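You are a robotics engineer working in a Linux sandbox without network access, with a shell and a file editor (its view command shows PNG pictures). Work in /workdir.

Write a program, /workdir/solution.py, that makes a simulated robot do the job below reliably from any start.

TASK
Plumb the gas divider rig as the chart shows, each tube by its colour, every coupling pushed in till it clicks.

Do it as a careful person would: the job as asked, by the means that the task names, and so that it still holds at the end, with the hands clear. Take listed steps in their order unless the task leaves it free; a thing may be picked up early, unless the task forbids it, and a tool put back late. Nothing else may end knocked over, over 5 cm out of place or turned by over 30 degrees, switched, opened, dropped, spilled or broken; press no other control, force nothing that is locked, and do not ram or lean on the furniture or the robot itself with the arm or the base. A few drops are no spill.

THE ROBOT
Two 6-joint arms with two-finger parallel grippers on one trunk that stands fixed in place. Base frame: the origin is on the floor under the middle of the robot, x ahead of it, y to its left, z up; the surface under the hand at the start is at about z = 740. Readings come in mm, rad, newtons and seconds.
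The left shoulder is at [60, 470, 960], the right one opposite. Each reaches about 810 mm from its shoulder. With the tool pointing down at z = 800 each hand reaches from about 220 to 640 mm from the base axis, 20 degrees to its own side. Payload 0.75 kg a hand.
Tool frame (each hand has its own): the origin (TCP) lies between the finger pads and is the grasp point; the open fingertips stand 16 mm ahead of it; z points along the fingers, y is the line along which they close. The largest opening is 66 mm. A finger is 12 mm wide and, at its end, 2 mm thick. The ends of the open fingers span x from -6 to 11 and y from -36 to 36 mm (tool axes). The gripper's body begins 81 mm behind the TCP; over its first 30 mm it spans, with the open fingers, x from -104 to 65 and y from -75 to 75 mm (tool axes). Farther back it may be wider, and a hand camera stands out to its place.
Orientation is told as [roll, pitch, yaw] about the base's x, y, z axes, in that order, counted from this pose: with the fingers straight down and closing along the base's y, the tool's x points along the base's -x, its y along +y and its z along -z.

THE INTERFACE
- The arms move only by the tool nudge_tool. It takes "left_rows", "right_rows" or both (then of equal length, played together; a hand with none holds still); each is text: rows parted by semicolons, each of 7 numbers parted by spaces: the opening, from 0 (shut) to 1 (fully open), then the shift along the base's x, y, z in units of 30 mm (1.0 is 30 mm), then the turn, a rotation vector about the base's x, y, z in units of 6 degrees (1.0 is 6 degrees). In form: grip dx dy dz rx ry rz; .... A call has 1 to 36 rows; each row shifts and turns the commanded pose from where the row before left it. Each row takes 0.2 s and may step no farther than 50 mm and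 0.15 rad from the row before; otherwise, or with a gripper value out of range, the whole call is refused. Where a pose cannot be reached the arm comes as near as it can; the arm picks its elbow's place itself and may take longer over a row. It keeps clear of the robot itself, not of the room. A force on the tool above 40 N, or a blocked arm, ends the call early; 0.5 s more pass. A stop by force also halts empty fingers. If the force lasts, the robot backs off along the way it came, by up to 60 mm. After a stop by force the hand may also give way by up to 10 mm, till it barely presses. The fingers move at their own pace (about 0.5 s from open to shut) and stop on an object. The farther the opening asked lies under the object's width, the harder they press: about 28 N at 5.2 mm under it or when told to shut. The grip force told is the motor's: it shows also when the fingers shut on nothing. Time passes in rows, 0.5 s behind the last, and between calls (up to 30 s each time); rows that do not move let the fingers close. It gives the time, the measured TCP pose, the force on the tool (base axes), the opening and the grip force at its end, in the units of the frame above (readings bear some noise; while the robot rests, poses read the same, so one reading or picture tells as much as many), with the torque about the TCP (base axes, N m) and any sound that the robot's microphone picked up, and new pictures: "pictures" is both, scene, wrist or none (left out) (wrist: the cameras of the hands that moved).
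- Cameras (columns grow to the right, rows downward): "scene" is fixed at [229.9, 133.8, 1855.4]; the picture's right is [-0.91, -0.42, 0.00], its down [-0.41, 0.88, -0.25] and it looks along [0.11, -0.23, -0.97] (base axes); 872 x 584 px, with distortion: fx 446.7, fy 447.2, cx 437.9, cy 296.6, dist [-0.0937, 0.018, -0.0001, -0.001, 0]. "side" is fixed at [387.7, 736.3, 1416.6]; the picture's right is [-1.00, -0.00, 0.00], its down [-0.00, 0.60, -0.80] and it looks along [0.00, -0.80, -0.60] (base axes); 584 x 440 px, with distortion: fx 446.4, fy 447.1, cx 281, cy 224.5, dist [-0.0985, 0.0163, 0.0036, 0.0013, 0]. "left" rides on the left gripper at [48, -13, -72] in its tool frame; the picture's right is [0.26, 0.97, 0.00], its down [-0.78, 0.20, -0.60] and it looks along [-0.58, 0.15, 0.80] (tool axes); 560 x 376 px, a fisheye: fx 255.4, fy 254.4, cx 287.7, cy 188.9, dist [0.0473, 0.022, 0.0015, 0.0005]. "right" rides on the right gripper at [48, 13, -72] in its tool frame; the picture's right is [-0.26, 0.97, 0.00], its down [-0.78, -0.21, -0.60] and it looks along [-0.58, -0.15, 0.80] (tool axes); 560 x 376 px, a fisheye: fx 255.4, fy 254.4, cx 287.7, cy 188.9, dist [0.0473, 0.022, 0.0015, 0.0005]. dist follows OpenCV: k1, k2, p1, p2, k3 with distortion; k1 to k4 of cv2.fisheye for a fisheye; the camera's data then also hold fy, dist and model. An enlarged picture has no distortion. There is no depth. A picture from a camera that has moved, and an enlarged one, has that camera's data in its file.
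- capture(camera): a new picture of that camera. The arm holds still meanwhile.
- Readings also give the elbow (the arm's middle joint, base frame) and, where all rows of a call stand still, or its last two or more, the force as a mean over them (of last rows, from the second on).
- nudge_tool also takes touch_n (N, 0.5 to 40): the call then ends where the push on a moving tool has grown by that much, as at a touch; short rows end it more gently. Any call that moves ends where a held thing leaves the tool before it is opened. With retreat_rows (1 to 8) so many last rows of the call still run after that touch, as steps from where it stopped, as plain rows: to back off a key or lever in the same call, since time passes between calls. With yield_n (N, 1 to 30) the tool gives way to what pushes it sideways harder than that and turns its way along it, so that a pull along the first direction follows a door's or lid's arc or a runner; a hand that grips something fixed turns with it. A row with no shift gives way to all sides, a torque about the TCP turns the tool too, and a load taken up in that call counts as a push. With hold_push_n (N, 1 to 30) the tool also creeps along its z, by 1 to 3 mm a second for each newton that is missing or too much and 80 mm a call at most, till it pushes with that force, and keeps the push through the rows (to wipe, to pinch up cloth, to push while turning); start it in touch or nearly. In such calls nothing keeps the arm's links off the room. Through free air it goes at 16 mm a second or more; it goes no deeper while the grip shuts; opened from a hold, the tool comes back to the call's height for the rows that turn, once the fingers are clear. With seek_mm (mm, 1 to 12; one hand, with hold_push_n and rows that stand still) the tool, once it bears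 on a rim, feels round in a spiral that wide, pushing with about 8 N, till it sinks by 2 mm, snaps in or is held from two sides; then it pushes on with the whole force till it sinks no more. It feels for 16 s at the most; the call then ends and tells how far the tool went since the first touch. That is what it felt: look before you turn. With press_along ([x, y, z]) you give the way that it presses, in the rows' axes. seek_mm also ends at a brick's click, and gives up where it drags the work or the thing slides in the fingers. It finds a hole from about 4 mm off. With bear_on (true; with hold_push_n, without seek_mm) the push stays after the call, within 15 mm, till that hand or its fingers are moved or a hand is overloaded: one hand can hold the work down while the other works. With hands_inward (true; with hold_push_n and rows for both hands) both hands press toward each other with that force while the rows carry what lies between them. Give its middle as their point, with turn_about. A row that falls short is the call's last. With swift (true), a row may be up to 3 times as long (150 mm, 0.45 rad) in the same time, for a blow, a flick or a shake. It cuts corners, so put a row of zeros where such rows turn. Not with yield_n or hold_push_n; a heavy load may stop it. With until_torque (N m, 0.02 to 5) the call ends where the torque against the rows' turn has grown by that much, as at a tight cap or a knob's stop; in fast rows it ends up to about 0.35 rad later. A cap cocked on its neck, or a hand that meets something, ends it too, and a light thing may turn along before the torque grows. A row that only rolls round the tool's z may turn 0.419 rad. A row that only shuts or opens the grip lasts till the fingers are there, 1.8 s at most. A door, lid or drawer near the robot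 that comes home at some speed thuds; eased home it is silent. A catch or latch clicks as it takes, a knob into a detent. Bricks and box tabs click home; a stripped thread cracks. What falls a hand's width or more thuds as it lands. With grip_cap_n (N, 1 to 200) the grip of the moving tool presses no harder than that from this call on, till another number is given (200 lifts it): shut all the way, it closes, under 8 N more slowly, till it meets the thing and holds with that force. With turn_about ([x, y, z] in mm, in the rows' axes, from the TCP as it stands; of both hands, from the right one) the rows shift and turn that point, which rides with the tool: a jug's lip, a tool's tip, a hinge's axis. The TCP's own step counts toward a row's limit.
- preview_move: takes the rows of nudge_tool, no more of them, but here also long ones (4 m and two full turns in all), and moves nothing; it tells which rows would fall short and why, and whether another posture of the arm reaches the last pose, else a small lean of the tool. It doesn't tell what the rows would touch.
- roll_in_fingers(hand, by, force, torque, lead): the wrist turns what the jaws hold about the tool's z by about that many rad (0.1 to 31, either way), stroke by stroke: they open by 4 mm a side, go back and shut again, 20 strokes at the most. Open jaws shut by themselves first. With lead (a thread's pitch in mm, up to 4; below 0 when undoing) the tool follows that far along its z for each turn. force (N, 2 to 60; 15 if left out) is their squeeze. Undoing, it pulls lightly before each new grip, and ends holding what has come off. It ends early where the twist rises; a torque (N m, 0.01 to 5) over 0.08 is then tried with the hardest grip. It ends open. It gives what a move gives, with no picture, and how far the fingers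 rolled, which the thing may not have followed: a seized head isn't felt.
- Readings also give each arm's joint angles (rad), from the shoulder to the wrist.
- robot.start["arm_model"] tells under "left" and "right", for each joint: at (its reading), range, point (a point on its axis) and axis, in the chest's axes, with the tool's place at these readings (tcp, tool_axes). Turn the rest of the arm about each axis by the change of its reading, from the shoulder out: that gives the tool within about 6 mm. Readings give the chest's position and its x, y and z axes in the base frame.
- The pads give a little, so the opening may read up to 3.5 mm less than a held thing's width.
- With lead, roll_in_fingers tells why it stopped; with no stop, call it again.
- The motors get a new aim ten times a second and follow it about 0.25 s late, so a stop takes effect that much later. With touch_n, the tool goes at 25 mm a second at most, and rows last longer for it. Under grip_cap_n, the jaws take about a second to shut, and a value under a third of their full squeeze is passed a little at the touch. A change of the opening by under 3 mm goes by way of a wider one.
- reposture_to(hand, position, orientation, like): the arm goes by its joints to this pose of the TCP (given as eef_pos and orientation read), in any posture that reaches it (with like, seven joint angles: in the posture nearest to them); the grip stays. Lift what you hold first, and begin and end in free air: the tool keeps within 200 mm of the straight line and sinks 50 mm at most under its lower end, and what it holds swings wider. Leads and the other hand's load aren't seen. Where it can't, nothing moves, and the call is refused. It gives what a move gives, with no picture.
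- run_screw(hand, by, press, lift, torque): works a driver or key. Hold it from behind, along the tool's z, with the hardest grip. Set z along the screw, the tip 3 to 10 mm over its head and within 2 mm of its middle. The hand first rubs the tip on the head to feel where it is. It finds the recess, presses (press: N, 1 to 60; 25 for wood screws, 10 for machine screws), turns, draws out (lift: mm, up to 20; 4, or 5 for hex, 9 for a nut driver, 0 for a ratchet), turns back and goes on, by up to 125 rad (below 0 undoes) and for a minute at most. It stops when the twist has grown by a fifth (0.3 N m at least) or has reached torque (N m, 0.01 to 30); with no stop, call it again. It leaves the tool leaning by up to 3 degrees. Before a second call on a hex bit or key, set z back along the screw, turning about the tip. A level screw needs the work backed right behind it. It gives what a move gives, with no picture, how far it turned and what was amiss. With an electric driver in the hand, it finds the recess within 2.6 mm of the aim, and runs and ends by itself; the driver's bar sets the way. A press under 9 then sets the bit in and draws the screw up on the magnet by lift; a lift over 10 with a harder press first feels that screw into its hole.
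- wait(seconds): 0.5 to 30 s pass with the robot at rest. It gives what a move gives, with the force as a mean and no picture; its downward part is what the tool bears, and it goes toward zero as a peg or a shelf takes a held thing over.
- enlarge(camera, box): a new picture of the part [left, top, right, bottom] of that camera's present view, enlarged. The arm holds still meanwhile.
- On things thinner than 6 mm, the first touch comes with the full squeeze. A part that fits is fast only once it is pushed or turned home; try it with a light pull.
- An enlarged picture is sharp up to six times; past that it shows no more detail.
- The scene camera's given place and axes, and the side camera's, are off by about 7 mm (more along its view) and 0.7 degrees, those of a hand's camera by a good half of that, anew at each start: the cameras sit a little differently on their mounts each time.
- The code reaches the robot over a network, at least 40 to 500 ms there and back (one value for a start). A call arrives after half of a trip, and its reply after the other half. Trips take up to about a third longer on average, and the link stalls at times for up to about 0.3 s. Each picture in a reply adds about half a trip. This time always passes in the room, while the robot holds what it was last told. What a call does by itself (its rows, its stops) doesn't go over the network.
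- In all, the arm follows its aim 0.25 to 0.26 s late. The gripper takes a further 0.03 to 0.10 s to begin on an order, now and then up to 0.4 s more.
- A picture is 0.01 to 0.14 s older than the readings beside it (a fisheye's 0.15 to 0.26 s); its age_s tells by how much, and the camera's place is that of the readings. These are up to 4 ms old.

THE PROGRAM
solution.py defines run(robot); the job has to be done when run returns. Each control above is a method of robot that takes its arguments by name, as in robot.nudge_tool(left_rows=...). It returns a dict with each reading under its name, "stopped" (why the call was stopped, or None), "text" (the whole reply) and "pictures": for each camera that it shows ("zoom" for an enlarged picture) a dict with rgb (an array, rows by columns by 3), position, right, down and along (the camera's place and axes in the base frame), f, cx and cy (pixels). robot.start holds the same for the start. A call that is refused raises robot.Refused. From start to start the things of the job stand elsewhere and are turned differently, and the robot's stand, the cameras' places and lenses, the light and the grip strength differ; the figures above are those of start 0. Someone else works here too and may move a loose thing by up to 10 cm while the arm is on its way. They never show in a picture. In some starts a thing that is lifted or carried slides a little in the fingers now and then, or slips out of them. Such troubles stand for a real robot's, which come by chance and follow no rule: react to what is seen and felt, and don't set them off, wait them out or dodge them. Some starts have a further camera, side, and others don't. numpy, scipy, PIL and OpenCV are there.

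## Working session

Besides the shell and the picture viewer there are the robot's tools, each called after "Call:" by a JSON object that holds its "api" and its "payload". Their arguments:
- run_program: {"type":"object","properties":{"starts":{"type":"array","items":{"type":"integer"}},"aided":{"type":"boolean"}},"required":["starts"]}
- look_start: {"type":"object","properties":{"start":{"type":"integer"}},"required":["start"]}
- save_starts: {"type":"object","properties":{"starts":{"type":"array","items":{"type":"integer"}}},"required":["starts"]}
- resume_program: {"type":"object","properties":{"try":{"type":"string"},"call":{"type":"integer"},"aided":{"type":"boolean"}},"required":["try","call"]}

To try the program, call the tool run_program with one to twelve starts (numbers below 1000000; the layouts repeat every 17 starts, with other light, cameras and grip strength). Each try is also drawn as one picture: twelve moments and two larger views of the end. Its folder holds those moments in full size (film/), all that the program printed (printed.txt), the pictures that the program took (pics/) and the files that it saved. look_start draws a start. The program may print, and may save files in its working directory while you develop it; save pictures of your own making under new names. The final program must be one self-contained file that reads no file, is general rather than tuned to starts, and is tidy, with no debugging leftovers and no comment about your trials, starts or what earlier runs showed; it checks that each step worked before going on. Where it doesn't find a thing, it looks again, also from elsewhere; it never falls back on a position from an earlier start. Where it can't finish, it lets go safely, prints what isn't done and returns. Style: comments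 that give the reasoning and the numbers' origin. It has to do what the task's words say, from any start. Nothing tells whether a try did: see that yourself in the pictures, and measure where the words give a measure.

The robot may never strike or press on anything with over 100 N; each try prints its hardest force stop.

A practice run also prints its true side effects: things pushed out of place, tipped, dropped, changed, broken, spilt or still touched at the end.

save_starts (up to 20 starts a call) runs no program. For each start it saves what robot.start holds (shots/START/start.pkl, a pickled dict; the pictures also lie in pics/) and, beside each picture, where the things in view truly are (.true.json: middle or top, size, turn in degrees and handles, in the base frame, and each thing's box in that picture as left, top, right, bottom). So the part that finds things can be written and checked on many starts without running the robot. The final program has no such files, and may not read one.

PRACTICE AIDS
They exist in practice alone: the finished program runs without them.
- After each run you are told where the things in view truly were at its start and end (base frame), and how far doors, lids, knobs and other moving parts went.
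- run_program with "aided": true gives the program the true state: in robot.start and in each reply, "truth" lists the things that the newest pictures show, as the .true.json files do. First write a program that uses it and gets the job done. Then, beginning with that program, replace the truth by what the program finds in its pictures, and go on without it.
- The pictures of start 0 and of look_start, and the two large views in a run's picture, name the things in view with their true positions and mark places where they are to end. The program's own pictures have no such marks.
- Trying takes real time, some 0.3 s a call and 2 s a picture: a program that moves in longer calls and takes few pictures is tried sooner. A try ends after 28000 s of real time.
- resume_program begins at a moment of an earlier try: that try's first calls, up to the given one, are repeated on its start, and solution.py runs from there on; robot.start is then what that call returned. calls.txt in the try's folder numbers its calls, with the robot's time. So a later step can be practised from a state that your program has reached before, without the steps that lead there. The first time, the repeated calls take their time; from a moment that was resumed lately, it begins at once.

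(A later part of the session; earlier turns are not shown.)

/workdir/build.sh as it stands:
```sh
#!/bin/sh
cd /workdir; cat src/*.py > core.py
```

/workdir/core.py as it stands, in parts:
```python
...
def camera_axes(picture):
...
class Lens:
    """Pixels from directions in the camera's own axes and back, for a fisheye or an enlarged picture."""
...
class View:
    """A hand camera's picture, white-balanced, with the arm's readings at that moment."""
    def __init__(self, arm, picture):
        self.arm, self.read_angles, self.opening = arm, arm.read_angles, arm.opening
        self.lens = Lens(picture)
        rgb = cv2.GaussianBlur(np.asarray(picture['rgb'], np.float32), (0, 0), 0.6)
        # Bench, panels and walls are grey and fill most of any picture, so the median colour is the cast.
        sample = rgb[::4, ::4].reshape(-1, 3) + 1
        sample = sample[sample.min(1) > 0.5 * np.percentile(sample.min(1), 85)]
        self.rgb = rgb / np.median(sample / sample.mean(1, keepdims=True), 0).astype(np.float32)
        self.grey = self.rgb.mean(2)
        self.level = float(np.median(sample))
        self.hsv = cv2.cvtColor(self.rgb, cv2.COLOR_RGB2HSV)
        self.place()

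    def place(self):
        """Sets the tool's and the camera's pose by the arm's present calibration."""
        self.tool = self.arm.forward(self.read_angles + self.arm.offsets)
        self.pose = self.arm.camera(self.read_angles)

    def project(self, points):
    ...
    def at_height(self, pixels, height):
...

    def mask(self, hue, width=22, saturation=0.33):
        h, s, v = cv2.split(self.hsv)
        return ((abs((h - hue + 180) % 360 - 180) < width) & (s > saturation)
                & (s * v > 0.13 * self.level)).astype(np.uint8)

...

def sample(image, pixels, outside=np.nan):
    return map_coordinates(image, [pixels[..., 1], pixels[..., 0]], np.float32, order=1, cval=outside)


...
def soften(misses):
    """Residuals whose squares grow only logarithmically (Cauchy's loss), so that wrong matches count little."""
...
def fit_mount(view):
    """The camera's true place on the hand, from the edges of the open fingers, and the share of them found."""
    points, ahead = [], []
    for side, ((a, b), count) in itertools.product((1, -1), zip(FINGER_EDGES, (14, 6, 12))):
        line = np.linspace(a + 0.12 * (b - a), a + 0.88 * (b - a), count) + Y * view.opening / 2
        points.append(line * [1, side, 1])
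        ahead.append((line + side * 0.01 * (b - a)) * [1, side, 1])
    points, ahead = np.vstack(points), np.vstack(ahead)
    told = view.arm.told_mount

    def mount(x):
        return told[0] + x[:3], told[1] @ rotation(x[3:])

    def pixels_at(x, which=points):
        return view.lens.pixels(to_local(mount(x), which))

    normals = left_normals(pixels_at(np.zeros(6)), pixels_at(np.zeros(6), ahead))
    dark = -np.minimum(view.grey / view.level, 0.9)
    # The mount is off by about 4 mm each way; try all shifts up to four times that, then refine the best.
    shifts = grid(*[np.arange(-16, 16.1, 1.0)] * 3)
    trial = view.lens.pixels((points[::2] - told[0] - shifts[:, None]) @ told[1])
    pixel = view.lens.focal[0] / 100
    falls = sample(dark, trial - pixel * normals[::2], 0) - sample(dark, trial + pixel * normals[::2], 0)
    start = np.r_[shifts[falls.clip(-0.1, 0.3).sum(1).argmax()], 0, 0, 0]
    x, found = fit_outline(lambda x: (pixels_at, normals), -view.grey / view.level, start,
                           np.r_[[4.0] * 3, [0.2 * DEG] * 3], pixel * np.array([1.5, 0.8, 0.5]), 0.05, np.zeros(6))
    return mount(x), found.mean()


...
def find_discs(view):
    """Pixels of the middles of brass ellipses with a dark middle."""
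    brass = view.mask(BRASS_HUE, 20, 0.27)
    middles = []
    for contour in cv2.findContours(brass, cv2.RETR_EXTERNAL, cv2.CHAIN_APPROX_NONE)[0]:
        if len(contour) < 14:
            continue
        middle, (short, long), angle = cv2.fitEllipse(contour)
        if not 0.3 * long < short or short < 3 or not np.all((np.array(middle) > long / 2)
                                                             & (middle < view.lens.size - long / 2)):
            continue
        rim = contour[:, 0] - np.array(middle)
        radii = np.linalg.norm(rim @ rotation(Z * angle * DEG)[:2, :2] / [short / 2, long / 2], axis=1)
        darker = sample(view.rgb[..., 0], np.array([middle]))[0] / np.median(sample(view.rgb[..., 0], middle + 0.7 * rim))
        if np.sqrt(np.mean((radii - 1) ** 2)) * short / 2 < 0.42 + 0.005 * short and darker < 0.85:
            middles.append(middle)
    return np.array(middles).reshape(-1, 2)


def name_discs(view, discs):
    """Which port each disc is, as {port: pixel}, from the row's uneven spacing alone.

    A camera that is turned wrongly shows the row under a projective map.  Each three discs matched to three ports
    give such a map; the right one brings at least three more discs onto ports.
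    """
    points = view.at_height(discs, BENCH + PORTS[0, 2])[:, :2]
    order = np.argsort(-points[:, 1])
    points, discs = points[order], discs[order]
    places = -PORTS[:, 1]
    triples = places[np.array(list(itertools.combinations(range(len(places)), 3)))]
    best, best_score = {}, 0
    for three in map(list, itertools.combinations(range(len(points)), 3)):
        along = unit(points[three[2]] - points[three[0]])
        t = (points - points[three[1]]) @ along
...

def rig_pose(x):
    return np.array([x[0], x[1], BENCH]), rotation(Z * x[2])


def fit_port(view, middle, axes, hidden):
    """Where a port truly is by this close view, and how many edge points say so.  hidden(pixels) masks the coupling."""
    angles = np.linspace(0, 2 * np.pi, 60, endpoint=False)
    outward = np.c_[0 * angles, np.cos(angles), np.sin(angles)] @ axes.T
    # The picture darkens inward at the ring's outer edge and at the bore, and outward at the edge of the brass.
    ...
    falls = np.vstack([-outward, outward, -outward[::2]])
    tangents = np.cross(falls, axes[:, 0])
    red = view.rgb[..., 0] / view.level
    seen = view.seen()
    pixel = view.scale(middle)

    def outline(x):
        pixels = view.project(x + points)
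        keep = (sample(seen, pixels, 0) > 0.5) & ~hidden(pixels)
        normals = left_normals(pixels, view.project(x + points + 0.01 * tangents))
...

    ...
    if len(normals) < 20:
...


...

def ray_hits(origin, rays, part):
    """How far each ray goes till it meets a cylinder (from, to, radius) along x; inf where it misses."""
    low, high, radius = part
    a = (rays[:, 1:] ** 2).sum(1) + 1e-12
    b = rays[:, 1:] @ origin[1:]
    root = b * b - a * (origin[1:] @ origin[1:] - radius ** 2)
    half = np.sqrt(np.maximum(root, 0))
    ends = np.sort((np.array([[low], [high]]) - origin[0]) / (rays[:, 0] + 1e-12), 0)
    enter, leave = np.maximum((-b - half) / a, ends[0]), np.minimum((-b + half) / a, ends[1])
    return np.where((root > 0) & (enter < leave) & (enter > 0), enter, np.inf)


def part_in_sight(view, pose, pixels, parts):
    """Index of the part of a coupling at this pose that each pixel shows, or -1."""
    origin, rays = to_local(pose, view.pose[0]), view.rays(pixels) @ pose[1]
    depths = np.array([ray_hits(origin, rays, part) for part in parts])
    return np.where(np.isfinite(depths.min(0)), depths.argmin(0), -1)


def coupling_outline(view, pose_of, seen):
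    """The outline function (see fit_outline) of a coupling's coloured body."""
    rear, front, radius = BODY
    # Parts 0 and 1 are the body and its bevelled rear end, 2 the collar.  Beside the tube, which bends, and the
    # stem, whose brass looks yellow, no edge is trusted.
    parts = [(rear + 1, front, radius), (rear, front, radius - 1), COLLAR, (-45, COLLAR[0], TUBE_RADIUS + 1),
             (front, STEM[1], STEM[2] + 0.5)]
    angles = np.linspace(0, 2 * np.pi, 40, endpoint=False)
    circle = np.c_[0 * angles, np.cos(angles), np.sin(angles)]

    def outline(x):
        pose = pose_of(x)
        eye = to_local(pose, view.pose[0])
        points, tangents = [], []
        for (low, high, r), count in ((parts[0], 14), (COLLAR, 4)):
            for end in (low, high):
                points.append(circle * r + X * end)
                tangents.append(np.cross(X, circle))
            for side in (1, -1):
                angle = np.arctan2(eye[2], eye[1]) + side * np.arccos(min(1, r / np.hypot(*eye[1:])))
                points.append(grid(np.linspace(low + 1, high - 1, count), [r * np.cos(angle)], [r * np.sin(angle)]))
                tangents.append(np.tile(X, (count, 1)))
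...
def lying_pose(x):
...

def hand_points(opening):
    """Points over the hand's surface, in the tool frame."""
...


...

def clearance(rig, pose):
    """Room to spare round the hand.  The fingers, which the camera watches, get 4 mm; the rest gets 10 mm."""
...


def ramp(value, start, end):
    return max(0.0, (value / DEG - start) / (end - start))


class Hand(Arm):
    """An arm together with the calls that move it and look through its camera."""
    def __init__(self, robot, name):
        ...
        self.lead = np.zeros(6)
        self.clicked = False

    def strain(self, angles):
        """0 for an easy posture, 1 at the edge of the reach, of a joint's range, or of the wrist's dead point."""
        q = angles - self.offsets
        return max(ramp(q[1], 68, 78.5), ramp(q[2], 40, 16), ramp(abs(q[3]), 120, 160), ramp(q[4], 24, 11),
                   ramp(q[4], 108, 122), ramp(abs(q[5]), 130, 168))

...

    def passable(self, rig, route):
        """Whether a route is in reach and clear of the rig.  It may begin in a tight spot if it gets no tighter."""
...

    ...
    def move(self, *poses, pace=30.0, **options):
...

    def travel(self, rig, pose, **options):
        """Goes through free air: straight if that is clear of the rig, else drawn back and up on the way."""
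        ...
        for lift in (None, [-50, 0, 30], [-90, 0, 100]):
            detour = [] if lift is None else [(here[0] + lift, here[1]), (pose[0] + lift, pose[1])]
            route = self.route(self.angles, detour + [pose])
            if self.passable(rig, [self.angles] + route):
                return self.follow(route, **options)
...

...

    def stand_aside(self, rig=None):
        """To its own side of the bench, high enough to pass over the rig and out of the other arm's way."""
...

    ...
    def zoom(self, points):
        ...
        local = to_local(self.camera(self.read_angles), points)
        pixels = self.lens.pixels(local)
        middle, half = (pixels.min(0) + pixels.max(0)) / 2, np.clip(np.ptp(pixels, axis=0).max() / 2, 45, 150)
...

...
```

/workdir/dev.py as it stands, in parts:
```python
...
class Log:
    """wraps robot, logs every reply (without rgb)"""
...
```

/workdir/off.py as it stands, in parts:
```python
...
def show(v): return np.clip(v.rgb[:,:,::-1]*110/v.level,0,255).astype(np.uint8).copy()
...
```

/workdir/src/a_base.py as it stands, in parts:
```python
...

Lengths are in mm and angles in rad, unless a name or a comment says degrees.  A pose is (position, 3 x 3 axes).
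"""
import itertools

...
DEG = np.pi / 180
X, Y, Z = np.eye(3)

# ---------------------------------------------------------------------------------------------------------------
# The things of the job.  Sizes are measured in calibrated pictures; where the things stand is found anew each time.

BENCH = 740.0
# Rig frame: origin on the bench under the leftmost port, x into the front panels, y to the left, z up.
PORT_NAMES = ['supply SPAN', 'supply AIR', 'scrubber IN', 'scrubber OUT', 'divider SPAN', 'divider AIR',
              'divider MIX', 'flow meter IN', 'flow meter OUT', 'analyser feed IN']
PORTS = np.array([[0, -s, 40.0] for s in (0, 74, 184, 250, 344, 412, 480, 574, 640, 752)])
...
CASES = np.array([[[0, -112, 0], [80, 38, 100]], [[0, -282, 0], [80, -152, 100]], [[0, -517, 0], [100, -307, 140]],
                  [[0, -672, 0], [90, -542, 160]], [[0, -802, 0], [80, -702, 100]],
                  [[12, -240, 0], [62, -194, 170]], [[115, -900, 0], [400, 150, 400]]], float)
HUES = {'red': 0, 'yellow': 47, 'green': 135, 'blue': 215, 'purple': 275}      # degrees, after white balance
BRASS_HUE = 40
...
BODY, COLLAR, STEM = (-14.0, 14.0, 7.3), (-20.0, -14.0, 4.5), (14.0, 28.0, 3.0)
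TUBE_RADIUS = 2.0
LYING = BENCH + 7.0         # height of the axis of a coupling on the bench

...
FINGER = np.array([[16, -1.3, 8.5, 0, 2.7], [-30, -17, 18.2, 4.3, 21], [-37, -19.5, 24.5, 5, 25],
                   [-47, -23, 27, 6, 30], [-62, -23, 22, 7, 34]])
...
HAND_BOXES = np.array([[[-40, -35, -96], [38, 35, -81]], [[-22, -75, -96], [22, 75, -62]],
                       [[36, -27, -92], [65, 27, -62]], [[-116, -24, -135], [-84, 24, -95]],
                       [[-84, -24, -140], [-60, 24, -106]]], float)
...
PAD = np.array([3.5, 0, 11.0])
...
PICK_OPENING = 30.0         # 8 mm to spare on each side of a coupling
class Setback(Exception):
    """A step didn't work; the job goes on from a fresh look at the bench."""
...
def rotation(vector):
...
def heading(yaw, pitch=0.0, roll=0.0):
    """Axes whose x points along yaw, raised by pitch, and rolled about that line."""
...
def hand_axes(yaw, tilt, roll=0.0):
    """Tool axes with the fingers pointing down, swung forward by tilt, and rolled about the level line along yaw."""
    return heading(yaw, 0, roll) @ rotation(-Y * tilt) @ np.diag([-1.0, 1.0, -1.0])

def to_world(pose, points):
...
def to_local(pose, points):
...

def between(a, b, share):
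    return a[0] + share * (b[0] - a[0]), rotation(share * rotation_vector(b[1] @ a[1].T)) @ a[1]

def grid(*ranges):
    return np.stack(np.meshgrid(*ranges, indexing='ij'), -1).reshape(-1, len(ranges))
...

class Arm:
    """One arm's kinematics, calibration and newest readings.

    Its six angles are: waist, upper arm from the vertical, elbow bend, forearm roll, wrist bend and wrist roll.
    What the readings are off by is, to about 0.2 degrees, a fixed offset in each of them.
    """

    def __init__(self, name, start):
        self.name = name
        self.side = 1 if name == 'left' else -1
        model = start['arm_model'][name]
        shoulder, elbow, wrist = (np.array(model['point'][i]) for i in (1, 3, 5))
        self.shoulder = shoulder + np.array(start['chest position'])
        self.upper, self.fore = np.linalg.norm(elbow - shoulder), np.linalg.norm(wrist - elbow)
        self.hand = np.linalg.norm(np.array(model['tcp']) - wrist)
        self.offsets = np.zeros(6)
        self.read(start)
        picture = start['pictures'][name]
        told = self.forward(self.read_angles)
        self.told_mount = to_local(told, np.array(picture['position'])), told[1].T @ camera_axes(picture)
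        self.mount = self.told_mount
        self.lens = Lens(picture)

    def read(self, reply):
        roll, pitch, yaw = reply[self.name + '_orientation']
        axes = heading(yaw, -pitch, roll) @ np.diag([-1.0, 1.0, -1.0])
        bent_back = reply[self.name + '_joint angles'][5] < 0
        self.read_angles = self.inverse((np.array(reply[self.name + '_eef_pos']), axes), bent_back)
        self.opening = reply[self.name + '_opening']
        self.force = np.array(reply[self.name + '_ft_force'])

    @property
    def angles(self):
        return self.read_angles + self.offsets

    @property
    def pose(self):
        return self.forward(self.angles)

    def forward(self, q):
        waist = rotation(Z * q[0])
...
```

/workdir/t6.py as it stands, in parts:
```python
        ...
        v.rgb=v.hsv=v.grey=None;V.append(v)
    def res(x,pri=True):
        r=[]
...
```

```bash
cd /workdir && python3 - <<'E'
s=open('t6.py').read()
i=s.index('    def res(')
s=s[:i]+'''    for v in V:v.sh=v.arm.shoulder.copy()
    N=9+3+2+3+3+1
    def res(x,sp,pri=True):
        r=[];x=x*sp
        for i,v in enumerate(V):
            o=x[3+N*(v.arm.side<0):][:N];q=v.read_angles;t=v.arm.forward(q)
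            g3=np.sin(q[1]+q[2]);g2=np.sin(q[1])+.6*g3;g5=t[1][:,2]@[np.cos(q[0]),np.sin(q[0]),0]
            tp,tR=v.arm.forward(q+o[:6]+[0,o[17]*g2,o[18]*g3,0,o[19]*g5,0]);p=tp+tR@(v.arm.mount[0]+o[14:17]);R=tR@v.arm.mount[1]@rotation(o[6:9])
            Q=rotation([o[12],o[13],0]);v.pose=v.sh+Q@(p-v.sh)+o[9:12],Q@R
            W=[c for c,b in v.o]+[to_world(rig_pose(x),PORTS[k]) for k,d in v.p]
            if W:r.append((((v.project(np.array(W))-v.lens.centre)*(1+o[20])+v.lens.centre-np.array([b for c,b in v.o+v.p]))/np.array([.9]*len(v.o)+[.3]*len(v.p))[:,None]).ravel())
        r=np.concatenate(r);r=np.sign(r)*np.sqrt(2*(np.sqrt(1+r*r)-1))
        return np.r_[r,(x/sp)[3:]] if pri else r
    e=1e-7
    for name,ex in(('none',[e]*12),('base',[8]*3+[e]*9),('base+tilt',[8]*3+[DEG]*2+[e]*7),('mount',[e]*5+[5]*3+[e]*4),('sag',[e]*8+[2*DEG]*3+[e]),('all',[8]*3+[DEG]*2+[5]*3+[2*DEG]*3+[.01])):
        sp=np.r_[5,5,DEG,np.tile([2*DEG]*6+[.3*DEG]*3+ex,2)]
        x=np.r_[rig[0][:2],0,np.zeros(2*N)];x[3:9]=H['left'].offsets;x[3+N:9+N]=H['right'].offsets
        s=least_squares(res,x/sp,args=(sp,),max_nfev=10);x=s.x*sp;u=np.where(np.isin(np.arange(N),[9,10,11,14,15,16]),1,1/DEG)
        print(run,name,round(s.cost),np.median(abs(res(s.x,sp,0))).round(2),x[:2],(x[2]/DEG).round(2))
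        print(x[3:].reshape(2,N)*u)
'''
open('t7.py','w').write(s)
E
python3 t7.py runs/008_start10 runs/008_start9 runs/008_start1
```

```text
runs/008_start10 none 330 0.88 [559.19 332.99] 0.24
[[ 0.57 -0.04  0.23 -1.15  0.96  1.3  -0.    0.07 -0.4  -0.   -0.    0.    0.   -0.   -0.   -0.   -0.    0.    0.    0.   -0.  ]
 [-0.26 -0.89  1.27  2.53 -2.35  3.38 -0.13 -0.24  0.13 -0.    0.   -0.   -0.    0.   -0.    0.    0.    0.   -0.    0.   -0.  ]]
runs/008_start10 base 218 0.67 [560.27 332.34] 0.08
[[ 0.24  0.07  0.57 -1.23  0.78  1.13  0.07 -0.04 -0.46  4.64  1.39  3.74 -0.   -0.    0.    0.   -0.    0.    0.    0.    0.  ]
 [-0.75 -0.14  0.15  2.34 -2.06  3.55 -0.01  0.05 -0.11 -7.79 -0.21  0.17 -0.    0.   -0.    0.   -0.   -0.   -0.   -0.    0.  ]]
runs/008_start10 base+tilt 192 0.6 [560.37 332.13] 0.07
[[ 0.1   0.81  0.56 -1.29  0.68  0.83  0.2  -0.08 -0.22  3.64  2.84 -2.28 -0.6  -1.18 -0.   -0.   -0.    0.    0.   -0.    0.  ]
 [-0.78 -0.18  0.14  2.34 -2.05  3.55 -0.02  0.05 -0.12 -7.48 -0.1   1.58 -0.03  0.19 -0.    0.    0.   -0.   -0.    0.    0.  ]]
runs/008_start10 mount 306 0.83 [559.32 332.89] 0.21
[[ 0.58  0.16  0.11 -1.07  0.99  0.91  0.25 -0.27 -0.18 -0.    0.   -0.   -0.   -0.   -0.94  0.96 -1.88  0.    0.    0.   -0.  ]
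 [-0.27 -0.75  1.    2.49 -2.17  3.54 -0.21 -0.1   0.03 -0.    0.   -0.   -0.    0.    1.48 -0.21  0.1   0.    0.   -0.    0.  ]]
runs/008_start10 sag 273 0.7 [559.21 332.54] 0.2
[[ 0.62 -0.27 -0.06 -1.03  0.65  1.16  0.15 -0.08 -0.26  0.    0.   -0.   -0.   -0.    0.   -0.    0.    0.08  0.58  0.4   0.  ]
 [-0.25 -1.45  2.07  2.47 -2.09  3.73  0.16 -0.15 -0.07 -0.   -0.   -0.   -0.    0.   -0.   -0.    0.    0.44 -1.03 -0.23  0.  ]]
runs/008_start10 all 175 0.53 [560.39 332.08] 0.07
[[ 0.14  0.37  0.64 -1.24  0.54  0.74  0.34 -0.09 -0.05  3.26  2.79 -4.19 -0.67 -1.18 -1.04 -0.04 -0.47  0.17  0.19  0.07  0.03]
 [-0.75  0.2   0.1   2.33 -2.11  3.4   0.08 -0.11  0.01 -8.57 -0.83  1.39  0.06  0.   -0.96  0.18  0.27 -0.1  -0.13  0.08 -0.06]]
runs/008_start9 none 214 0.63 [561.89 282.  ] -0.21
[[-1.18 -0.09  0.14  2.84 -0.1   3.61  0.09 -0.07  0.08 -0.    0.   -0.   -0.    0.    0.   -0.    0.   -0.   -0.   -0.    0.  ]
 [-0.88 -0.85  1.13  3.62 -1.23 -4.21 -0.14 -0.17  0.13 -0.    0.   -0.   -0.   -0.   -0.    0.    0.    0.    0.    0.   -0.  ]]
runs/008_start9 base 128 0.49 [560.59 281.71] -0.02
[[-0.93 -0.22  0.06  2.88 -0.01  4.01  0.08  0.12 -0.17 -2.58 -2.19 -1.99 -0.    0.   -0.    0.   -0.    0.    0.   -0.    0.  ]
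 [-0.94 -0.02  0.45  3.46 -1.15 -3.82  0.    0.26 -0.1  -2.65 -2.39  3.45  0.    0.   -0.    0.   -0.    0.    0.    0.    0.  ]]
runs/008_start9 base+tilt 126 0.5 [560.51 281.77] -0.01
[[-0.95 -0.05  0.05  2.88 -0.02  3.94  0.09  0.1  -0.11 -1.94 -1.88 -0.71 -0.15  0.07 -0.    0.    0.   -0.   -0.   -0.    0.  ]
 [-0.93  0.07  0.43  3.46 -1.15 -3.81  0.01  0.25 -0.11 -3.58 -2.59  0.94  0.06 -0.34  0.   -0.   -0.   -0.    0.    0.   -0.  ]]
runs/008_start9 mount 176 0.57 [561.71 281.92] -0.18
[[-1.2  -0.23  0.24  2.82 -0.13  3.63  0.01 -0.03  0.08  0.    0.    0.   -0.    0.    0.24  0.01  1.11  0.   -0.   -0.    0.  ]
 [-0.95 -0.33  0.62  3.51 -1.   -3.95 -0.01  0.14  0.    0.   -0.    0.   -0.    0.    0.92 -0.6  -2.6   0.   -0.   -0.   -0.  ]]
runs/008_start9 sag 161 0.54 [561.71 281.93] -0.2
[[-1.19 -0.01  0.27  2.8   0.02  3.75  0.07  0.   -0.05 -0.   -0.   -0.   -0.    0.    0.   -0.    0.   -0.03 -0.24 -0.21  0.  ]
 [-0.91 -1.46  1.54  3.46 -1.27 -3.82  0.25  0.02 -0.12  0.    0.    0.   -0.   -0.   -0.   -0.    0.    0.48 -0.44  0.37 -0.  ]]
runs/008_start9 all 112 0.45 [560.54 281.71] -0.01
[[-0.96  0.06  0.11  2.88  0.16  3.71  0.19 -0.12  0.01 -2.   -2.31 -3.09 -0.21 -0.11 -0.25  0.87 -1.73  0.01 -0.17 -0.21  0.04]
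 [-0.93  0.07  0.6   3.44 -1.33 -3.9   0.25  0.06 -0.06 -4.88 -2.66  0.51  0.13 -0.5  -1.9   0.12  0.87  0.06 -0.17  0.27 -0.14]]
runs/008_start1 none 296 0.66 [561.71 281.16] -0.07
[[ 0.12 -0.84  0.86 -2.65 -1.53 -2.18 -0.24  0.65 -0.93  0.    0.   -0.   -0.    0.   -0.   -0.    0.    0.    0.   -0.   -0.  ]
 [ 0.49  0.17 -0.12 -1.58  0.67  4.26 -0.06  0.48 -0.69  0.    0.   -0.   -0.   -0.   -0.   -0.    0.   -0.    0.   -0.    0.  ]]
runs/008_start1 base 135 0.46 [560.93 281.63] 0.03
[[ 0.73 -0.63 -0.22 -2.46 -1.34 -2.66 -0.16  0.25  0.02 -9.72  0.85 -5.56 -0.    0.    0.   -0.   -0.   -0.    0.   -0.    0.  ]
 [ 0.55  0.15 -0.01 -1.57  0.64  3.91 -0.03  0.29 -0.4   1.05  0.45  0.64 -0.   -0.   -0.   -0.    0.   -0.    0.   -0.    0.  ]]
runs/008_start1 base+tilt 117 0.4 [560.67 281.75] 0.06
[[ 0.76 -0.73 -0.24 -2.43 -1.3  -2.61 -0.19  0.29  0.02 -8.19  0.7  -1.    0.    0.69  0.    0.    0.   -0.   -0.    0.    0.  ]
 [ 0.56 -0.05  0.06 -1.57  0.64  3.87 -0.07  0.3  -0.34  0.9   0.83 -0.07 -0.15 -0.   -0.   -0.    0.    0.   -0.   -0.    0.  ]]
runs/008_start1 mount 238 0.59 [561.67 281.15] -0.07
[[ 0.15 -0.91  0.73 -2.59 -1.48 -3.14 -0.46 -0.03 -0.12  0.   -0.   -0.    0.    0.    2.98  1.64  2.12 -0.    0.   -0.    0.  ]
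 [ 0.5   0.09  0.04 -1.54  0.57  3.36  0.01 -0.11  0.    0.   -0.   -0.   -0.   -0.   -1.45  1.08 -0.11  0.   -0.   -0.   -0.  ]]
runs/008_start1 sag 218 0.53 [561.11 281.47] 0.01
[[ 0.2  -1.44  2.22 -2.72 -1.39 -2.83 -0.06  0.33 -0.35  0.    0.   -0.   -0.    0.   -0.   -0.   -0.    0.35 -1.31 -0.81 -0.  ]
 [ 0.5   0.28 -0.32 -1.56  0.65  4.01 -0.15  0.4  -0.53  0.   -0.    0.    0.   -0.   -0.    0.    0.   -0.07  0.25 -0.07  0.  ]]
runs/008_start1 all 97 0.38 [560.55 281.66] 0.08
[[ 0.81 -0.19 -0.62 -2.4  -1.31 -2.68 -0.1   0.21  0.08 -9.46  0.82 -1.24 -0.17  0.56 -0.72  0.51 -0.49 -0.12  0.17  0.1  -0.02]
 [ 0.62 -0.02  0.31 -1.53  0.47  3.41  0.01 -0.09  0.02  0.17 -0.22  0.33 -0.09 -0.19 -1.67  1.05  1.38  0.03 -0.1  -0.02 -0.06]]
```

```bash
cd /workdir && python3 - <<'E'
s=open('src/a_base.py').read()
s=s.replace('''Lengths are in mm and angles in rad, unless a name or a comment says degrees.  A pose is (position, 3 x 3 axes).
''','''Lengths are in mm and angles in rad, unless a name or a comment says degrees.  A pose is (position, 3 x 3 axes).
Places are in the rig's frame: origin on the bench under the leftmost port, x into the panels, y to the left, z up.
''')
s=s.replace('''BENCH = 740.0
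# Rig frame: origin on the bench under the leftmost port, x into the front panels, y to the left, z up.
''','''BENCH = 740.0               # its height in the robot's base frame
''')
s=s.replace("LYING = BENCH + 7.0         #","LYING = 7.0                 #")
s=s.replace('''HUES = {''','''# What the chart shows: the two ports of each tube, the left one first.
CHART = {'yellow': (1, 2), 'red': (0, 4), 'blue': (3, 5), 'green': (6, 7), 'purple': (8, 9)}
HUES = {''')
s=s.replace("TUBE_RADIUS = 2.0\n","TUBE_RADIUS, TUBE_LENGTH = 2.0, 400.0\n")
i=s.index('def between');j=s.index('def grid')
s=s[:i]+'''def compose(outer, inner):
    return to_world(outer, inner[0]), outer[1] @ inner[1]


def invert(pose):
    return -pose[0] @ pose[1], pose[1].T


def shifted(pose, shift):
    return pose[0] + shift, pose[1]


'''+s[j:]
i=s.index('class Arm:')
s=s[:i]+'''class Arm:
    """One arm's kinematics, calibration and newest readings.

    Its six angles are: waist, upper arm from the vertical, elbow bend, forearm roll, wrist bend and wrist roll.
    What the readings are off by is, to about a millimetre, a fixed offset in each angle and in the shoulder's pose.
    """

    def __init__(self, name, start):
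        self.name = name
        self.side = 1 if name == 'left' else -1
        model = start['arm_model'][name]
        shoulder, elbow, wrist = (np.array(model['point'][i]) for i in (1, 3, 5))
        self.upper, self.fore = np.linalg.norm(elbow - shoulder), np.linalg.norm(wrist - elbow)
        self.reach = np.linalg.norm(np.array(model['tcp']) - wrist)
        self.told_shoulder = shoulder + np.array(start['chest position'])
        # Until the rig is found, places count from the bench's level under the robot.
        self.shoulder = self.told_shoulder - Z * BENCH, np.eye(3)
        self.offsets = np.zeros(6)
        self.read(start)
        picture = start['pictures'][name]
        camera = np.array(picture['position']) - self.told_shoulder, camera_axes(picture)
        self.mount = self.told_mount = compose(invert(self.chain(self.read_angles)), camera)
        self.lens = Lens(picture)

    def read(self, reply):
        roll, pitch, yaw = reply[self.name + '_orientation']
        pose = np.array(reply[self.name + '_eef_pos']) - self.told_shoulder, heading(yaw, -pitch, roll) @ DOWNWARD
        self.read_angles = self.solve(pose, bent_back=reply[self.name + '_joint angles'][5] < 0)
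        self.opening = reply[self.name + '_opening']
        self.force = np.array(reply[self.name + '_ft_force'])

    def chain(self, q):
        """The tool's pose from the shoulder."""
        waist = rotation(Z * q[0])
        fore = waist @ rotation(Y * (q[1] + q[2]))
        axes = fore @ rotation(Z * q[3]) @ rotation(Y * q[4]) @ rotation(Z * q[5])
        elbow = self.upper * waist @ np.array([np.sin(q[1]), 0, np.cos(q[1])])
        return elbow + self.fore * fore[:, 2] + self.reach * axes[:, 2], axes

    def solve(self, pose, bent_back=False):
        """The inverse of chain(), elbow up.  Out of reach the arm comes out straight, which strain() refuses."""
        x, y, z = pose[0] - self.reach * pose[1][:, 2]
        cosine = (x * x + y * y + z * z - self.upper ** 2 - self.fore ** 2) / (2 * self.upper * self.fore)
        bend = np.arccos(min(cosine, 1))
        lean = np.arctan2(np.hypot(x, y), z) - np.arctan2(self.fore * np.sin(bend),
                                                          self.upper + self.fore * np.cos(bend))
        waist = np.arctan2(y, x)
        m = (rotation(Z * waist) @ rotation(Y * (lean + bend))).T @ pose[1]
        s = -1 if bent_back else 1
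        return np.array([waist, lean, bend, np.arctan2(s * m[1, 2], s * m[0, 2]),
                         s * np.arccos(min(m[2, 2], 1)), np.arctan2(s * m[2, 1], -s * m[2, 0])])

    def forward(self, angles):
        return compose(self.shoulder, self.chain(angles))

    def inverse(self, pose):
        return self.solve(compose(invert(self.shoulder), pose))

    @property
    def angles(self):
        return self.read_angles + self.offsets

    @property
    def pose(self):
        return self.forward(self.angles)


'''
s=s.replace("rotation(-Y * tilt) @ np.diag([-1.0, 1.0, -1.0])","rotation(-Y * tilt) @ DOWNWARD")
s=s.replace("X, Y, Z = np.eye(3)\n","X, Y, Z = np.eye(3)\nDOWNWARD = np.diag([-1.0, 1.0, -1.0])       # the tool's axes at zero roll, pitch and yaw\n")
open('src/a_base.py','w').write(s)

s=open('src/b_vision.py').read()
s=s.replace("self.pose = self.arm.camera(self.read_angles)","self.pose = compose(self.tool, self.arm.mount)")
s=s.replace("BENCH + PORTS[0, 2]","PORTS[0, 2]")
i=s.index('def rig_pose');j=s.index('def fit_port')
s=s[:i]+s[j:]
s=s.replace("def fit_port(view, middle, axes, hidden)","def fit_port(view, middle, hidden)").replace(" @ axes.T","").replace("np.cross(falls, axes[:, 0])","np.cross(falls, X)")
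i=s.index('def ray_hits');j=s.index('def coupling_outline')
s=s[:i]+'''def ray_hits(origin, rays, part):
    """How far each ray goes till it meets a cylinder (from, to, radius) along x; inf where it misses."""
    low, high, radius = part
    (ox, oy, oz), (dx, dy, dz) = np.moveaxis(origin, -1, 0), np.moveaxis(rays, -1, 0)
    a, b = dy * dy + dz * dz + 1e-12, dy * oy + dz * oz
    root = b * b - a * (oy * oy + oz * oz - radius ** 2)
    half = np.sqrt(np.maximum(root, 0))
    ends = (low - ox) / (dx + 1e-12), (high - ox) / (dx + 1e-12)
    enter, leave = np.maximum((-b - half) / a, np.minimum(*ends)), np.minimum((-b + half) / a, np.maximum(*ends))
    return np.where((root > 0) & (enter < leave) & (enter > 0), enter, np.inf)


def part_in_sight(view, pose, pixels, parts):
    """Index of the part of a coupling at this pose (or at each of a stack of poses) that each pixel shows, or -1."""
    origin, rays = (view.pose[0] - pose[0])[..., None, :] @ pose[1], view.rays(pixels) @ pose[1]
    depths = np.array([ray_hits(origin, rays, part) for part in parts])
    return np.where(np.isfinite(depths.min(0)), depths.argmin(0), -1)


def best_match(views, colour, pose_of, trials):
    """Of these trial parameters, those whose drawing of a coupling agrees best with the views, and the agreement.

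    That is the area in mm2, in the mean view, that has the right colour less the area that hasn't: 600 at best.
    """
    parts = [BODY, (COLLAR[0] - 14, COLLAR[0], TUBE_RADIUS), COLLAR, STEM]
    poses = [np.array(stack) for stack in zip(*map(pose_of, trials))]
    middle = poses[0].mean(0)
    patch = grid(*[np.arange(-42, 42.1, 1.5)] * 2)
    scores = np.zeros(len(trials))
    for view in views:
        scale = view.scale(middle)
        axes = view.project(poses[0] + np.linspace(-32, 26, 9)[:, None, None] * poses[1][..., 0]).reshape(-1, 2)
        pixels = view.project(middle) + scale * patch
        pixels = pixels[cKDTree(axes).query(pixels)[0] < 9 * scale]
        own = sample(view.verdict(colour), pixels, 0)
        brass = (2 * sample(view.mask(BRASS_HUE), pixels, 0) - 1) * abs(own)
        part = part_in_sight(view, poses, pixels, parts)
        scores += np.array([own, own, -own, brass, 0 * own])[part, np.arange(len(pixels))].sum(1)
    return trials[scores.argmax()], scores.max() * 1.5 ** 2 / len(views)


def refine_match(views, colour, pose_of, x, steps):
    """Improves a match by trying a step either way in each parameter, with ever shorter steps."""
    moves = grid(*[(0, -step, step) if step else (0,) for step in steps])
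    for share in (1, 0.6, 0.3):
        x, score = best_match(views, colour, pose_of, x + share * moves)
    return x, score


'''+s[j:]
i=s.index('    def mask(');j=s.index('def sample(')
s=s[:i]+'''    def mask(self, hue):
        """1 where the picture has this hue.  The tubes' hues lie 45 degrees or more apart; all else is grey."""
        if hue not in self.masks:
            h, s, v = cv2.split(self.hsv)
            self.masks[hue] = ((abs((h - hue + 180) % 360 - 180) < 22) & (s > 0.3)
                               & (s * v > 0.13 * self.level)).astype(np.uint8)
        return self.masks[hue]

    def verdict(self, colour):
        """1 on this colour, -1 where it is absent, and 0 where another tube or a finger may hide it."""
        if colour not in self.masks:
            bare = (sum(self.mask(hue) for hue in HUES.values()) == 0) & (self.seen > 0)
            self.masks[colour] = self.mask(HUES[colour]).astype(np.int8) - bare
        return self.masks[colour]

    def tint(self, hue):
        """How much of this hue each pixel has.  It is linear in the light, so blur doesn't shift its edges."""
        h, s, v = cv2.split(self.hsv)
        return s * v * np.clip(2.2 - abs((h - hue + 180) % 360 - 180) / 18, 0, 1) / self.level

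    def _beyond_fingers(self):
        """1 where the picture shows the room, 0 on the fingers and outside the fisheye's circle."""
        seen = np.ones(self.rgb.shape[:2], np.uint8)
        if self.lens.fisheye is not None:
            seen = cv2.circle(seen * 0, tuple(int(c) for c in self.lens.centre), int(1.18 * self.lens.focal[0]), 1, -1)
        for corners in finger_points(self.opening, 5):
            pixels = self.lens.pixels(to_local(self.arm.mount, corners))
            cv2.fillConvexPoly(seen, cv2.convexHull(pixels.clip(-5e3, 5e3).astype(np.int32)), 0)
        return cv2.erode(seen, np.ones((5, 5), np.uint8))


def finger_points(opening, count):
    """For each convex stretch of each finger, the corners of so many cross sections, in the tool frame."""
    return [np.vstack([grid(s[1:3], side * (s[3:5] + opening / 2), s[:1]) for s in np.linspace(a, b, count)])
            for side in (1, -1) for a, b in zip(FINGER, FINGER[1:])]


'''+s[j:]
s=s.replace("        self.grey = self.rgb.mean(2)\n","")
s=s.replace("        self.place()\n","        self.seen, self.masks = self._beyond_fingers(), {}\n        self.place()\n",1)
s=s.replace("    dark = -np.minimum(view.grey / view.level, 0.9)","    grey = view.rgb.mean(2) / view.level\n    dark = -np.minimum(grey, 0.9)").replace("-view.grey / view.level","-grey")
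s=s.replace("    seen = view.seen()\n","").replace("keep = (sample(seen, pixels, 0) > 0.5) & ~hidden","keep = (sample(view.seen, pixels, 0) > 0.5) & ~hidden")
s=s.replace("view.mask(BRASS_HUE, 20, 0.27)","view.mask(BRASS_HUE)")
s=s.replace('''        sample = rgb[::4, ::4].reshape(-1, 3) + 1
        sample = sample[sample.min(1) > 0.5 * np.percentile(sample.min(1), 85)]
        self.rgb = rgb / np.median(sample / sample.mean(1, keepdims=True), 0).astype(np.float32)
        self.level = float(np.median(sample))''','''        light = rgb[::4, ::4].reshape(-1, 3) + 1
        light = light[light.min(1) > 0.5 * np.percentile(light.min(1), 85)]
        self.rgb = rgb / np.median(light / light.mean(1, keepdims=True), 0).astype(np.float32)
        self.level = float(np.median(light))''')
open('src/b_vision.py','w').write(s)

s=open('src/c_motion.py').read()
i=s.index('def hand_points');j=s.index('def ramp')
s=s[:i]+'''# Points over the hand's surface, 20 mm apart at the most.
HAND_POINTS = np.vstack([grid(*[np.linspace(a, b, 2 + int((b - a) / 20)) for a, b in box.T]) for box in HAND_BOXES]
                        + finger_points(PICK_OPENING, 3))


def clearance(pose):
    """Room to spare round the hand.  The fingers, which the camera watches, get 4 mm; the rest 10 mm or more."""
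    points, body = to_world(pose, HAND_POINTS), HAND_POINTS[:, 2] < -60
    outside = np.maximum(CASES[:, 0] - points[:, None], points[:, None] - CASES[:, 1]).max(2).min(1)
    return min((outside - np.where(body, 10, 4)).min(), points[body, 2].min() - 2 * BODY[2])


'''+s[j:]
s=s.replace("passable(self, rig, route)","passable(self, route)").replace("clearance(rig, ","clearance(").replace("travel(self, rig, pose","travel(self, pose").replace("self.passable(rig, ","self.passable(")
s=s.replace("[(here[0] + lift, here[1]), (pose[0] + lift, pose[1])]","[shifted(here, lift), shifted(pose, lift)]")
s=s.replace("ramp(q[2], 40, 16)","ramp(q[2], 65, 25)")
i=s.index('    def stand_aside');j=s.index('        pixels = self.lens.pixels(local)')
s=s[:i]+'''    def stand_aside(self):
        """To its own side of the bench, above the rig's height and out of the other arm's way."""
        pose = self.shoulder[0] + [290, 0, 20], DOWNWARD
        if np.linalg.norm(self.pose[0] - pose[0]) > 40:
            self.travel(pose, rest=0) if self.knows_rig else self.move(pose, rest=0)

    def look_from(self, pose):
        # A fisheye picture is up to 0.26 s old and the arm follows 0.26 s late: two rows of rest cover both.
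        reply = (self.travel if self.knows_rig else self.move)(pose, rest=2, pictures='wrist')
        return View(self, reply['pictures'][self.name])

    def zoom(self, points):
        """An enlarged view that takes in these points."""
        local = to_local(compose(self.pose, self.mount), points)
'''+s[j:]
s=s.replace("        self.clicked = False\n","        self.knows_rig = self.clicked = False\n",1)
open('src/c_motion.py','w').write(s)
E
cat > src/d_survey.py <<'E'

# ---------------------------------------------------------------------------------------------------------------
# Calibration

class Survey:
    """Finds where an arm stands against the rig, and its joints' offsets, from views of the ports."""

    # The TCP's x, its distance in y from the arm's own end of the row, and z; then yaw toward the arm's own side,
    # tilt and roll in degrees.  They spread each joint over its working range and keep the ports above the fingers.
    POSTURES = [(-130, 90, 225, -15, 15, 0), (-100, 170, 170, -50, 20, -15), (-90, 170, 100, -15, 30, -15),
                (-110, 300, 130, -15, 38, 0), (-110, 340, 150, 10, 36, 25), (-110, 190, 170, 15, 30, 10)]
    # How far each parameter is usually off: the shoulder's place (unknown along the bench) and lean, the six joints
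    # (the waist also takes up the rig's yaw), and the camera's turn about the pads.
    SPREAD = np.r_[500, 500, 5, np.array([0.5, 0.5, 4, 0.7, 0.7, 2, 2, 2.5, 0.3, 0.3, 0.3]) * DEG]

    def __init__(self, hand):
        self.hand, self.place, self.mount = hand, hand.shoulder[0], hand.mount
        self.sightings = []             # (view, {port: pixel})
        self.x = np.zeros(len(self.SPREAD))

    def _misses(self, x):
        """Applies the parameters to the arm, and gives how far the ports then show from their places, in mm."""
        turn = rotation(x[11:])
        self.hand.shoulder = self.place + x[:3], rotation([x[3], x[4], 0])
        self.hand.offsets = x[5:11].copy()
        self.hand.mount = compose((PAD - turn @ PAD, turn), self.mount)
        misses = []
        for view, named in self.sightings:
            view.place()
            ports = PORTS[list(named)]
            misses.append((view.project(ports) - list(named.values())) / view.scale(ports)[:, None])
        return np.vstack(misses)

    def _adjust(self):
        for noise in (8.0, 1.0):
            self.x = least_squares(lambda x: np.r_[3 * soften(self._misses(x).ravel() / noise), x / self.SPREAD],
                                   self.x, x_scale=np.minimum(self.SPREAD, 10), max_nfev=12, ftol=1e-3).x
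        return np.linalg.norm(self._misses(self.x), axis=1)

    @staticmethod
    def _match(view):
        """Names the discs by where the ports are expected; the whole row may be shifted by up to 30 mm."""
        discs = find_discs(view)
        gaps = (discs[:, None] - view.project(PORTS)) / view.scale(PORTS)[:, None]
        best = {}
        for shift in sorted(gaps[np.linalg.norm(gaps, axis=2) < 30], key=np.linalg.norm):
            near = np.argwhere(np.linalg.norm(gaps - shift, axis=2) < 14)
            best = max(best, {int(port): discs[disc] for disc, port in near}, key=len)
        return best

    def _find_row(self):
        """Looks for the row of ports from several places well above everything on the bench."""
        side = self.hand.side
        for x, y, tilt in ((300, 150, 35), (280, 60, 42), (350, 240, 25), (340, 330, 35), (260, 150, 15)):
            view = self.hand.look_from((np.array([x, side * y, 240]), hand_axes(-side * 20 * DEG, tilt * DEG)))
            named = name_discs(view, find_discs(view))
            print('row', self.hand.name, sorted(named))  #D
            if named:
                self.sightings.append((view, named))
                places = view.at_height(np.array(list(named.values())), PORTS[0, 2])
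                self.x[:2] = np.median(PORTS[list(named)] - places, 0)[:2]
                self._adjust()
                self.hand.knows_rig = True
                return
        raise Setback("the %s camera doesn't find the rig's ports" % self.hand.name)

    def run(self):
        hand = self.hand
        hand.grip = 0.0                 # shut fingers hide the least
        self._find_row()
        for farther in (0, 40):
            for x, y, z, yaw, tilt, roll in self.POSTURES:
                place = np.array([x - farther, -y if hand.side > 0 else PORTS[-1, 1] + y, z + farther])
                pose = place, hand_axes(hand.side * yaw * DEG, tilt * DEG, -hand.side * roll * DEG)
                if hand.strain(hand.inverse(pose)) > 1 or clearance(pose) < 25:
                    print('skip posture', x, y, z, hand.strain(hand.inverse(pose)), clearance(pose))  #D
                    continue
                view = hand.look_from(pose)
                named = self._match(view)
                if named:
                    self.sightings.append((view, named))
                    before = np.linalg.norm(self._misses(self.x), axis=1)[-len(named):].round(1)  #D
                    self._adjust()
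                    print('posture', sorted(named), before)  #D
            misses = self._adjust()
            print('survey', len(misses), np.percentile(misses, [50, 90, 100]).round(2), self.x[:3].round(1), (self.x[3:] / DEG).round(2))  #D
            if len(self.sightings) >= 5 and np.median(misses) < 1.5:
                return
        raise Setback("the %s camera's views of the ports don't agree" % hand.name)

E
cat > src/e_bench.py <<'E'

# ---------------------------------------------------------------------------------------------------------------
# The map of the bench

class Coupling:
    def __init__(self, colour, x):
        self.colour, self.x = colour, x
        self.pose = lying_pose(x)
        self.middle = self.pose[0]

    def spine(self):
        """Points along its axis, each with the radius there."""
        return np.array([[*to_world(self.pose, X * s), radius] for low, high, radius in (COLLAR, BODY, STEM)
                         for s in np.arange(low + 2, high, 3)])

    def port(self):
        """The port that it sticks in, if any."""
        gaps = np.linalg.norm(PORTS - to_world(self.pose, X * BODY[1]), axis=1)
        return int(gaps.argmin()) if gaps.min() < 14 else None


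def in_front(points):
    """Whether points lie over the strip of bench before the rig; the cases and the chart have the tubes' colours."""
    return (points[..., 0] < -3) & (points[..., 0] > -380) & (abs(points[..., 1] - PORTS[:, 1].mean()) < 650)


def near_views(views, point, count=3):
    """The nearest views that show a point."""
    showing = [view for view in views if sample(view.seen, view.project(point[None]), 0)[0] > 0.5]
    return sorted(showing, key=lambda view: np.linalg.norm(view.pose[0] - point))[:count]


def thick_spots(views, colour):
    """Places at which all views show this colour much thicker than a tube, the surest first."""
    depths = [cv2.distanceTransform(cv2.morphologyEx(view.mask(HUES[colour]), cv2.MORPH_CLOSE, np.ones((3, 3))),
                                    cv2.DIST_L2, 5) for view in views]
    heights = np.arange(LYING, 52, 2.0)
    spots = []
    for view, depth in zip(views, depths):
        pixels = np.argwhere(depth > 2)[:, ::-1]
        core = np.zeros(depth.shape, np.uint8)
        core[depth > 2] = depth[depth > 2] > 4.3 * view.scale(view.at_height(pixels, LYING)) + 0.5
        for pixel in cv2.connectedComponentsWithStats(core)[3][1:]:
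            points = view.at_height(pixel, heights[:, None])
            thickness, weight = np.zeros(len(points)), np.full(len(points), 0.3)
            for other, other_depth in zip(views, depths):
                at, scale = other.project(points), other.scale(points)
                counts = abs(sample(other.verdict(colour), at, 0)) * scale ** 2
                thickness += counts * np.minimum(sample(other_depth, at, 0) / scale, BODY[2])
                weight += counts
            sureness = np.where(in_front(points), thickness / weight - 0.01 * heights, 0)
            if sureness.max() > 3:
                spots.append((sureness.max(), points[sureness.argmax()]))
    return [point for _, point in sorted(spots, key=lambda spot: -spot[0])]


def find_couplings(views, colour):
    """The couplings of a colour that the views show, two at the most."""
    found, tried = [], []
    for spot in thick_spots(views, colour):
        near = near_views(views, spot)
        if not near or len(tried) == 5 or any(np.linalg.norm(spot - other) < 13 for other in tried):
            continue
        tried.append(spot)
        lying = spot[2] < LYING + 5
        trials = grid(*spot[:, None], np.arange(-180, 180, 15) * DEG, [0] if lying else np.array([0, -30, 30]) * DEG)
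        x = best_match(near, colour, lying_pose, trials)[0]
        x, score = refine_match(near, colour, lying_pose, x, [2.5, 2.5, 0 if lying else 2.5, 7 * DEG, 0 if lying else 9 * DEG])
        print('      spot', colour, spot.round(1), x[:3].round(1), (x[3:] / DEG).round(), round(score), len(near))  #D
        if score > 200:
            found.append((score, Coupling(colour, x)))
    best = []
    for _, coupling in sorted(found, key=lambda item: -item[0]):
        if all(np.linalg.norm(coupling.middle - other.middle) > 12 for other in best):
            best.append(coupling)
    return best[:2]


def trace_tube(views, colour, couplings):
    """Points along a tube: those on one view's lines of sight to it that no other view shows to be empty."""
    verdicts, lines = [], []
    for view in views:
        own = view.mask(HUES[colour])
        verdict = cv2.dilate(view.verdict(colour).astype(np.float32), np.ones((3, 3)))
        depth = cv2.GaussianBlur(cv2.distanceTransform(own, cv2.DIST_L2, 5), (0, 0), 0.8)
        pixels = np.argwhere((own > 0) & (depth > cv2.dilate(depth, np.ones((3, 3))) - 0.25))[::2, ::-1]
        for coupling in couplings:
            pixels = pixels[part_in_sight(view, coupling.pose, pixels, [(-18, 17, 10), (14, 31, 6)]) < 0]
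        verdicts.append(verdict)
        lines.append(view.at_height(pixels, np.arange(TUBE_RADIUS, 60, 2.0)[:, None, None]))
    points = np.concatenate(lines, 1)
    points = points[:, in_front(points).any(0)]
    # Views that show a point with less than 0.6 pixels to the mm lose a tube in their blur and have no vote.
    votes = np.array([sample(verdict, view.project(points), 0) * (view.scale(points) > 0.6)
                      for view, verdict in zip(views, verdicts)])
    support = np.where(in_front(points) & (votes.min(0) > -0.5), (votes > 0.5).sum(0), 0)
    # Of the heights along one line of sight that most views agree with, take the mean; the bench, if it is among them.
    best = (support == support.max(0)) & (support >= 2)
    best[0] |= (support[0] == 1) & ~best.any(0)
    best[1:] &= ~best[0]
    keep = best.any(0)
    return (points * best[..., None]).sum(0)[keep] / best.sum(0)[keep, None]


def lies_under(views, lower, upper):
    """Whether one tube passes under another: at a crossing it is the lower one that shows in two pieces."""
    pieces = 0
    for view in views:
        masks = [view.mask(HUES[colour]) for colour in (lower, upper)]
        meeting = np.all([cv2.dilate(mask, np.ones((7, 7))) for mask in masks], 0)
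        places = view.at_height(np.argwhere(meeting)[:, ::-1], TUBE_RADIUS)
        meeting[meeting] = in_front(places) & (view.scale(places) > 0.7)
        counts = [len(np.unique(cv2.connectedComponents(mask)[1][meeting & (mask > 0)])) for mask in masks]
        pieces += counts[0] - counts[1]
    return pieces > 0


class BenchMap:
    """The couplings and tubes that some views of the bench show."""

    def __init__(self, views, colours):
        self.views = views
        self.couplings = [coupling for colour in colours for coupling in find_couplings(views, colour)]
        self.tubes = {colour: trace_tube(views, colour, self.of(colour)) for colour in HUES}

    def of(self, colour):
        return [coupling for coupling in self.couplings if coupling.colour == colour]

    def others(self, coupling):
        """What else lies about, as two arrays of x, y, z and radius: the tubes, and the other couplings."""
        own = self.tubes[coupling.colour]
        local = to_local(coupling.pose, own)
        # Right beside a coupling, its own colour is its own blur.
        tubes = [own[(abs(local[:, 1]) > 12) | (abs(local[:, 0]) > 40)]]
        tubes += [points for colour, points in self.tubes.items() if colour != coupling.colour]
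        spines = [other.spine() for other in self.couplings if other is not coupling]
        return np.insert(np.vstack(tubes), 3, TUBE_RADIUS, axis=1), np.vstack(spines + [np.zeros((0, 4))])


def side_room(coupling, shift, things):
    """The free width to the left and right of a coupling's axis, at any height, where the fingertips come down."""
    local = to_local((coupling.middle, heading(coupling.x[3])), things[:, :3])
    beside = (local[:, 0] > shift - 11) & (local[:, 0] < shift + 10)
    # The second nearest point counts, as a single one may be a stray.
    return np.array([np.sort(np.r_[(abs(local[:, 1]) - things[:, 3])[beside & (side * local[:, 1] > 0)], 50, 50])[1]
                     for side in (1, -1)])

E
cat > tail_dev.py <<'E'

import sys; sys.path.insert(0,'/workdir')
from dev import Log
import time,pickle
def run(robot):
    sys.stdout=open('dbg.txt','w');np.set_printoptions(suppress=True,linewidth=250)
    robot=Log(robot);t=time.time()
    hands=[Hand(robot,h) for h in('left','right')]
    for h in hands:
        h.mount,f=fit_mount(View(h,robot.start['pictures'][h.name]));print(h.mount[0],f)
    hands[1].stand_aside()
    for h in hands:
        Survey(h).run()
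        for k,y in list(enumerate(np.arange(60,-900,-130)))[::-h.side]:
            if abs(y-h.shoulder[0][1])>470:continue
            poses=[(np.array([-115-60*(k%2),y,160]),hand_axes(-h.side*15*DEG,t*DEG,-h.side*r*DEG)) for t,r in((0,0),(0,10),(5,20),(10,30),(20,35))]
            h.look_from(next((p for p in poses if h.strain(h.inverse(p))<.5),poses[-1]))
        h.stand_aside()
    pickle.dump({h.name:(h.offsets,h.mount,h.shoulder) for h in hands},open('cal.pkl','wb'))
    print('real',time.time()-t,time.process_time())
    sys.stdout.flush()
E
./build.sh; cat core.py tail_dev.py > solution.py; python3 -c "import solution"; python3 -m pyflakes core.py
```

```text
python3.13: No module named pyflakes
```

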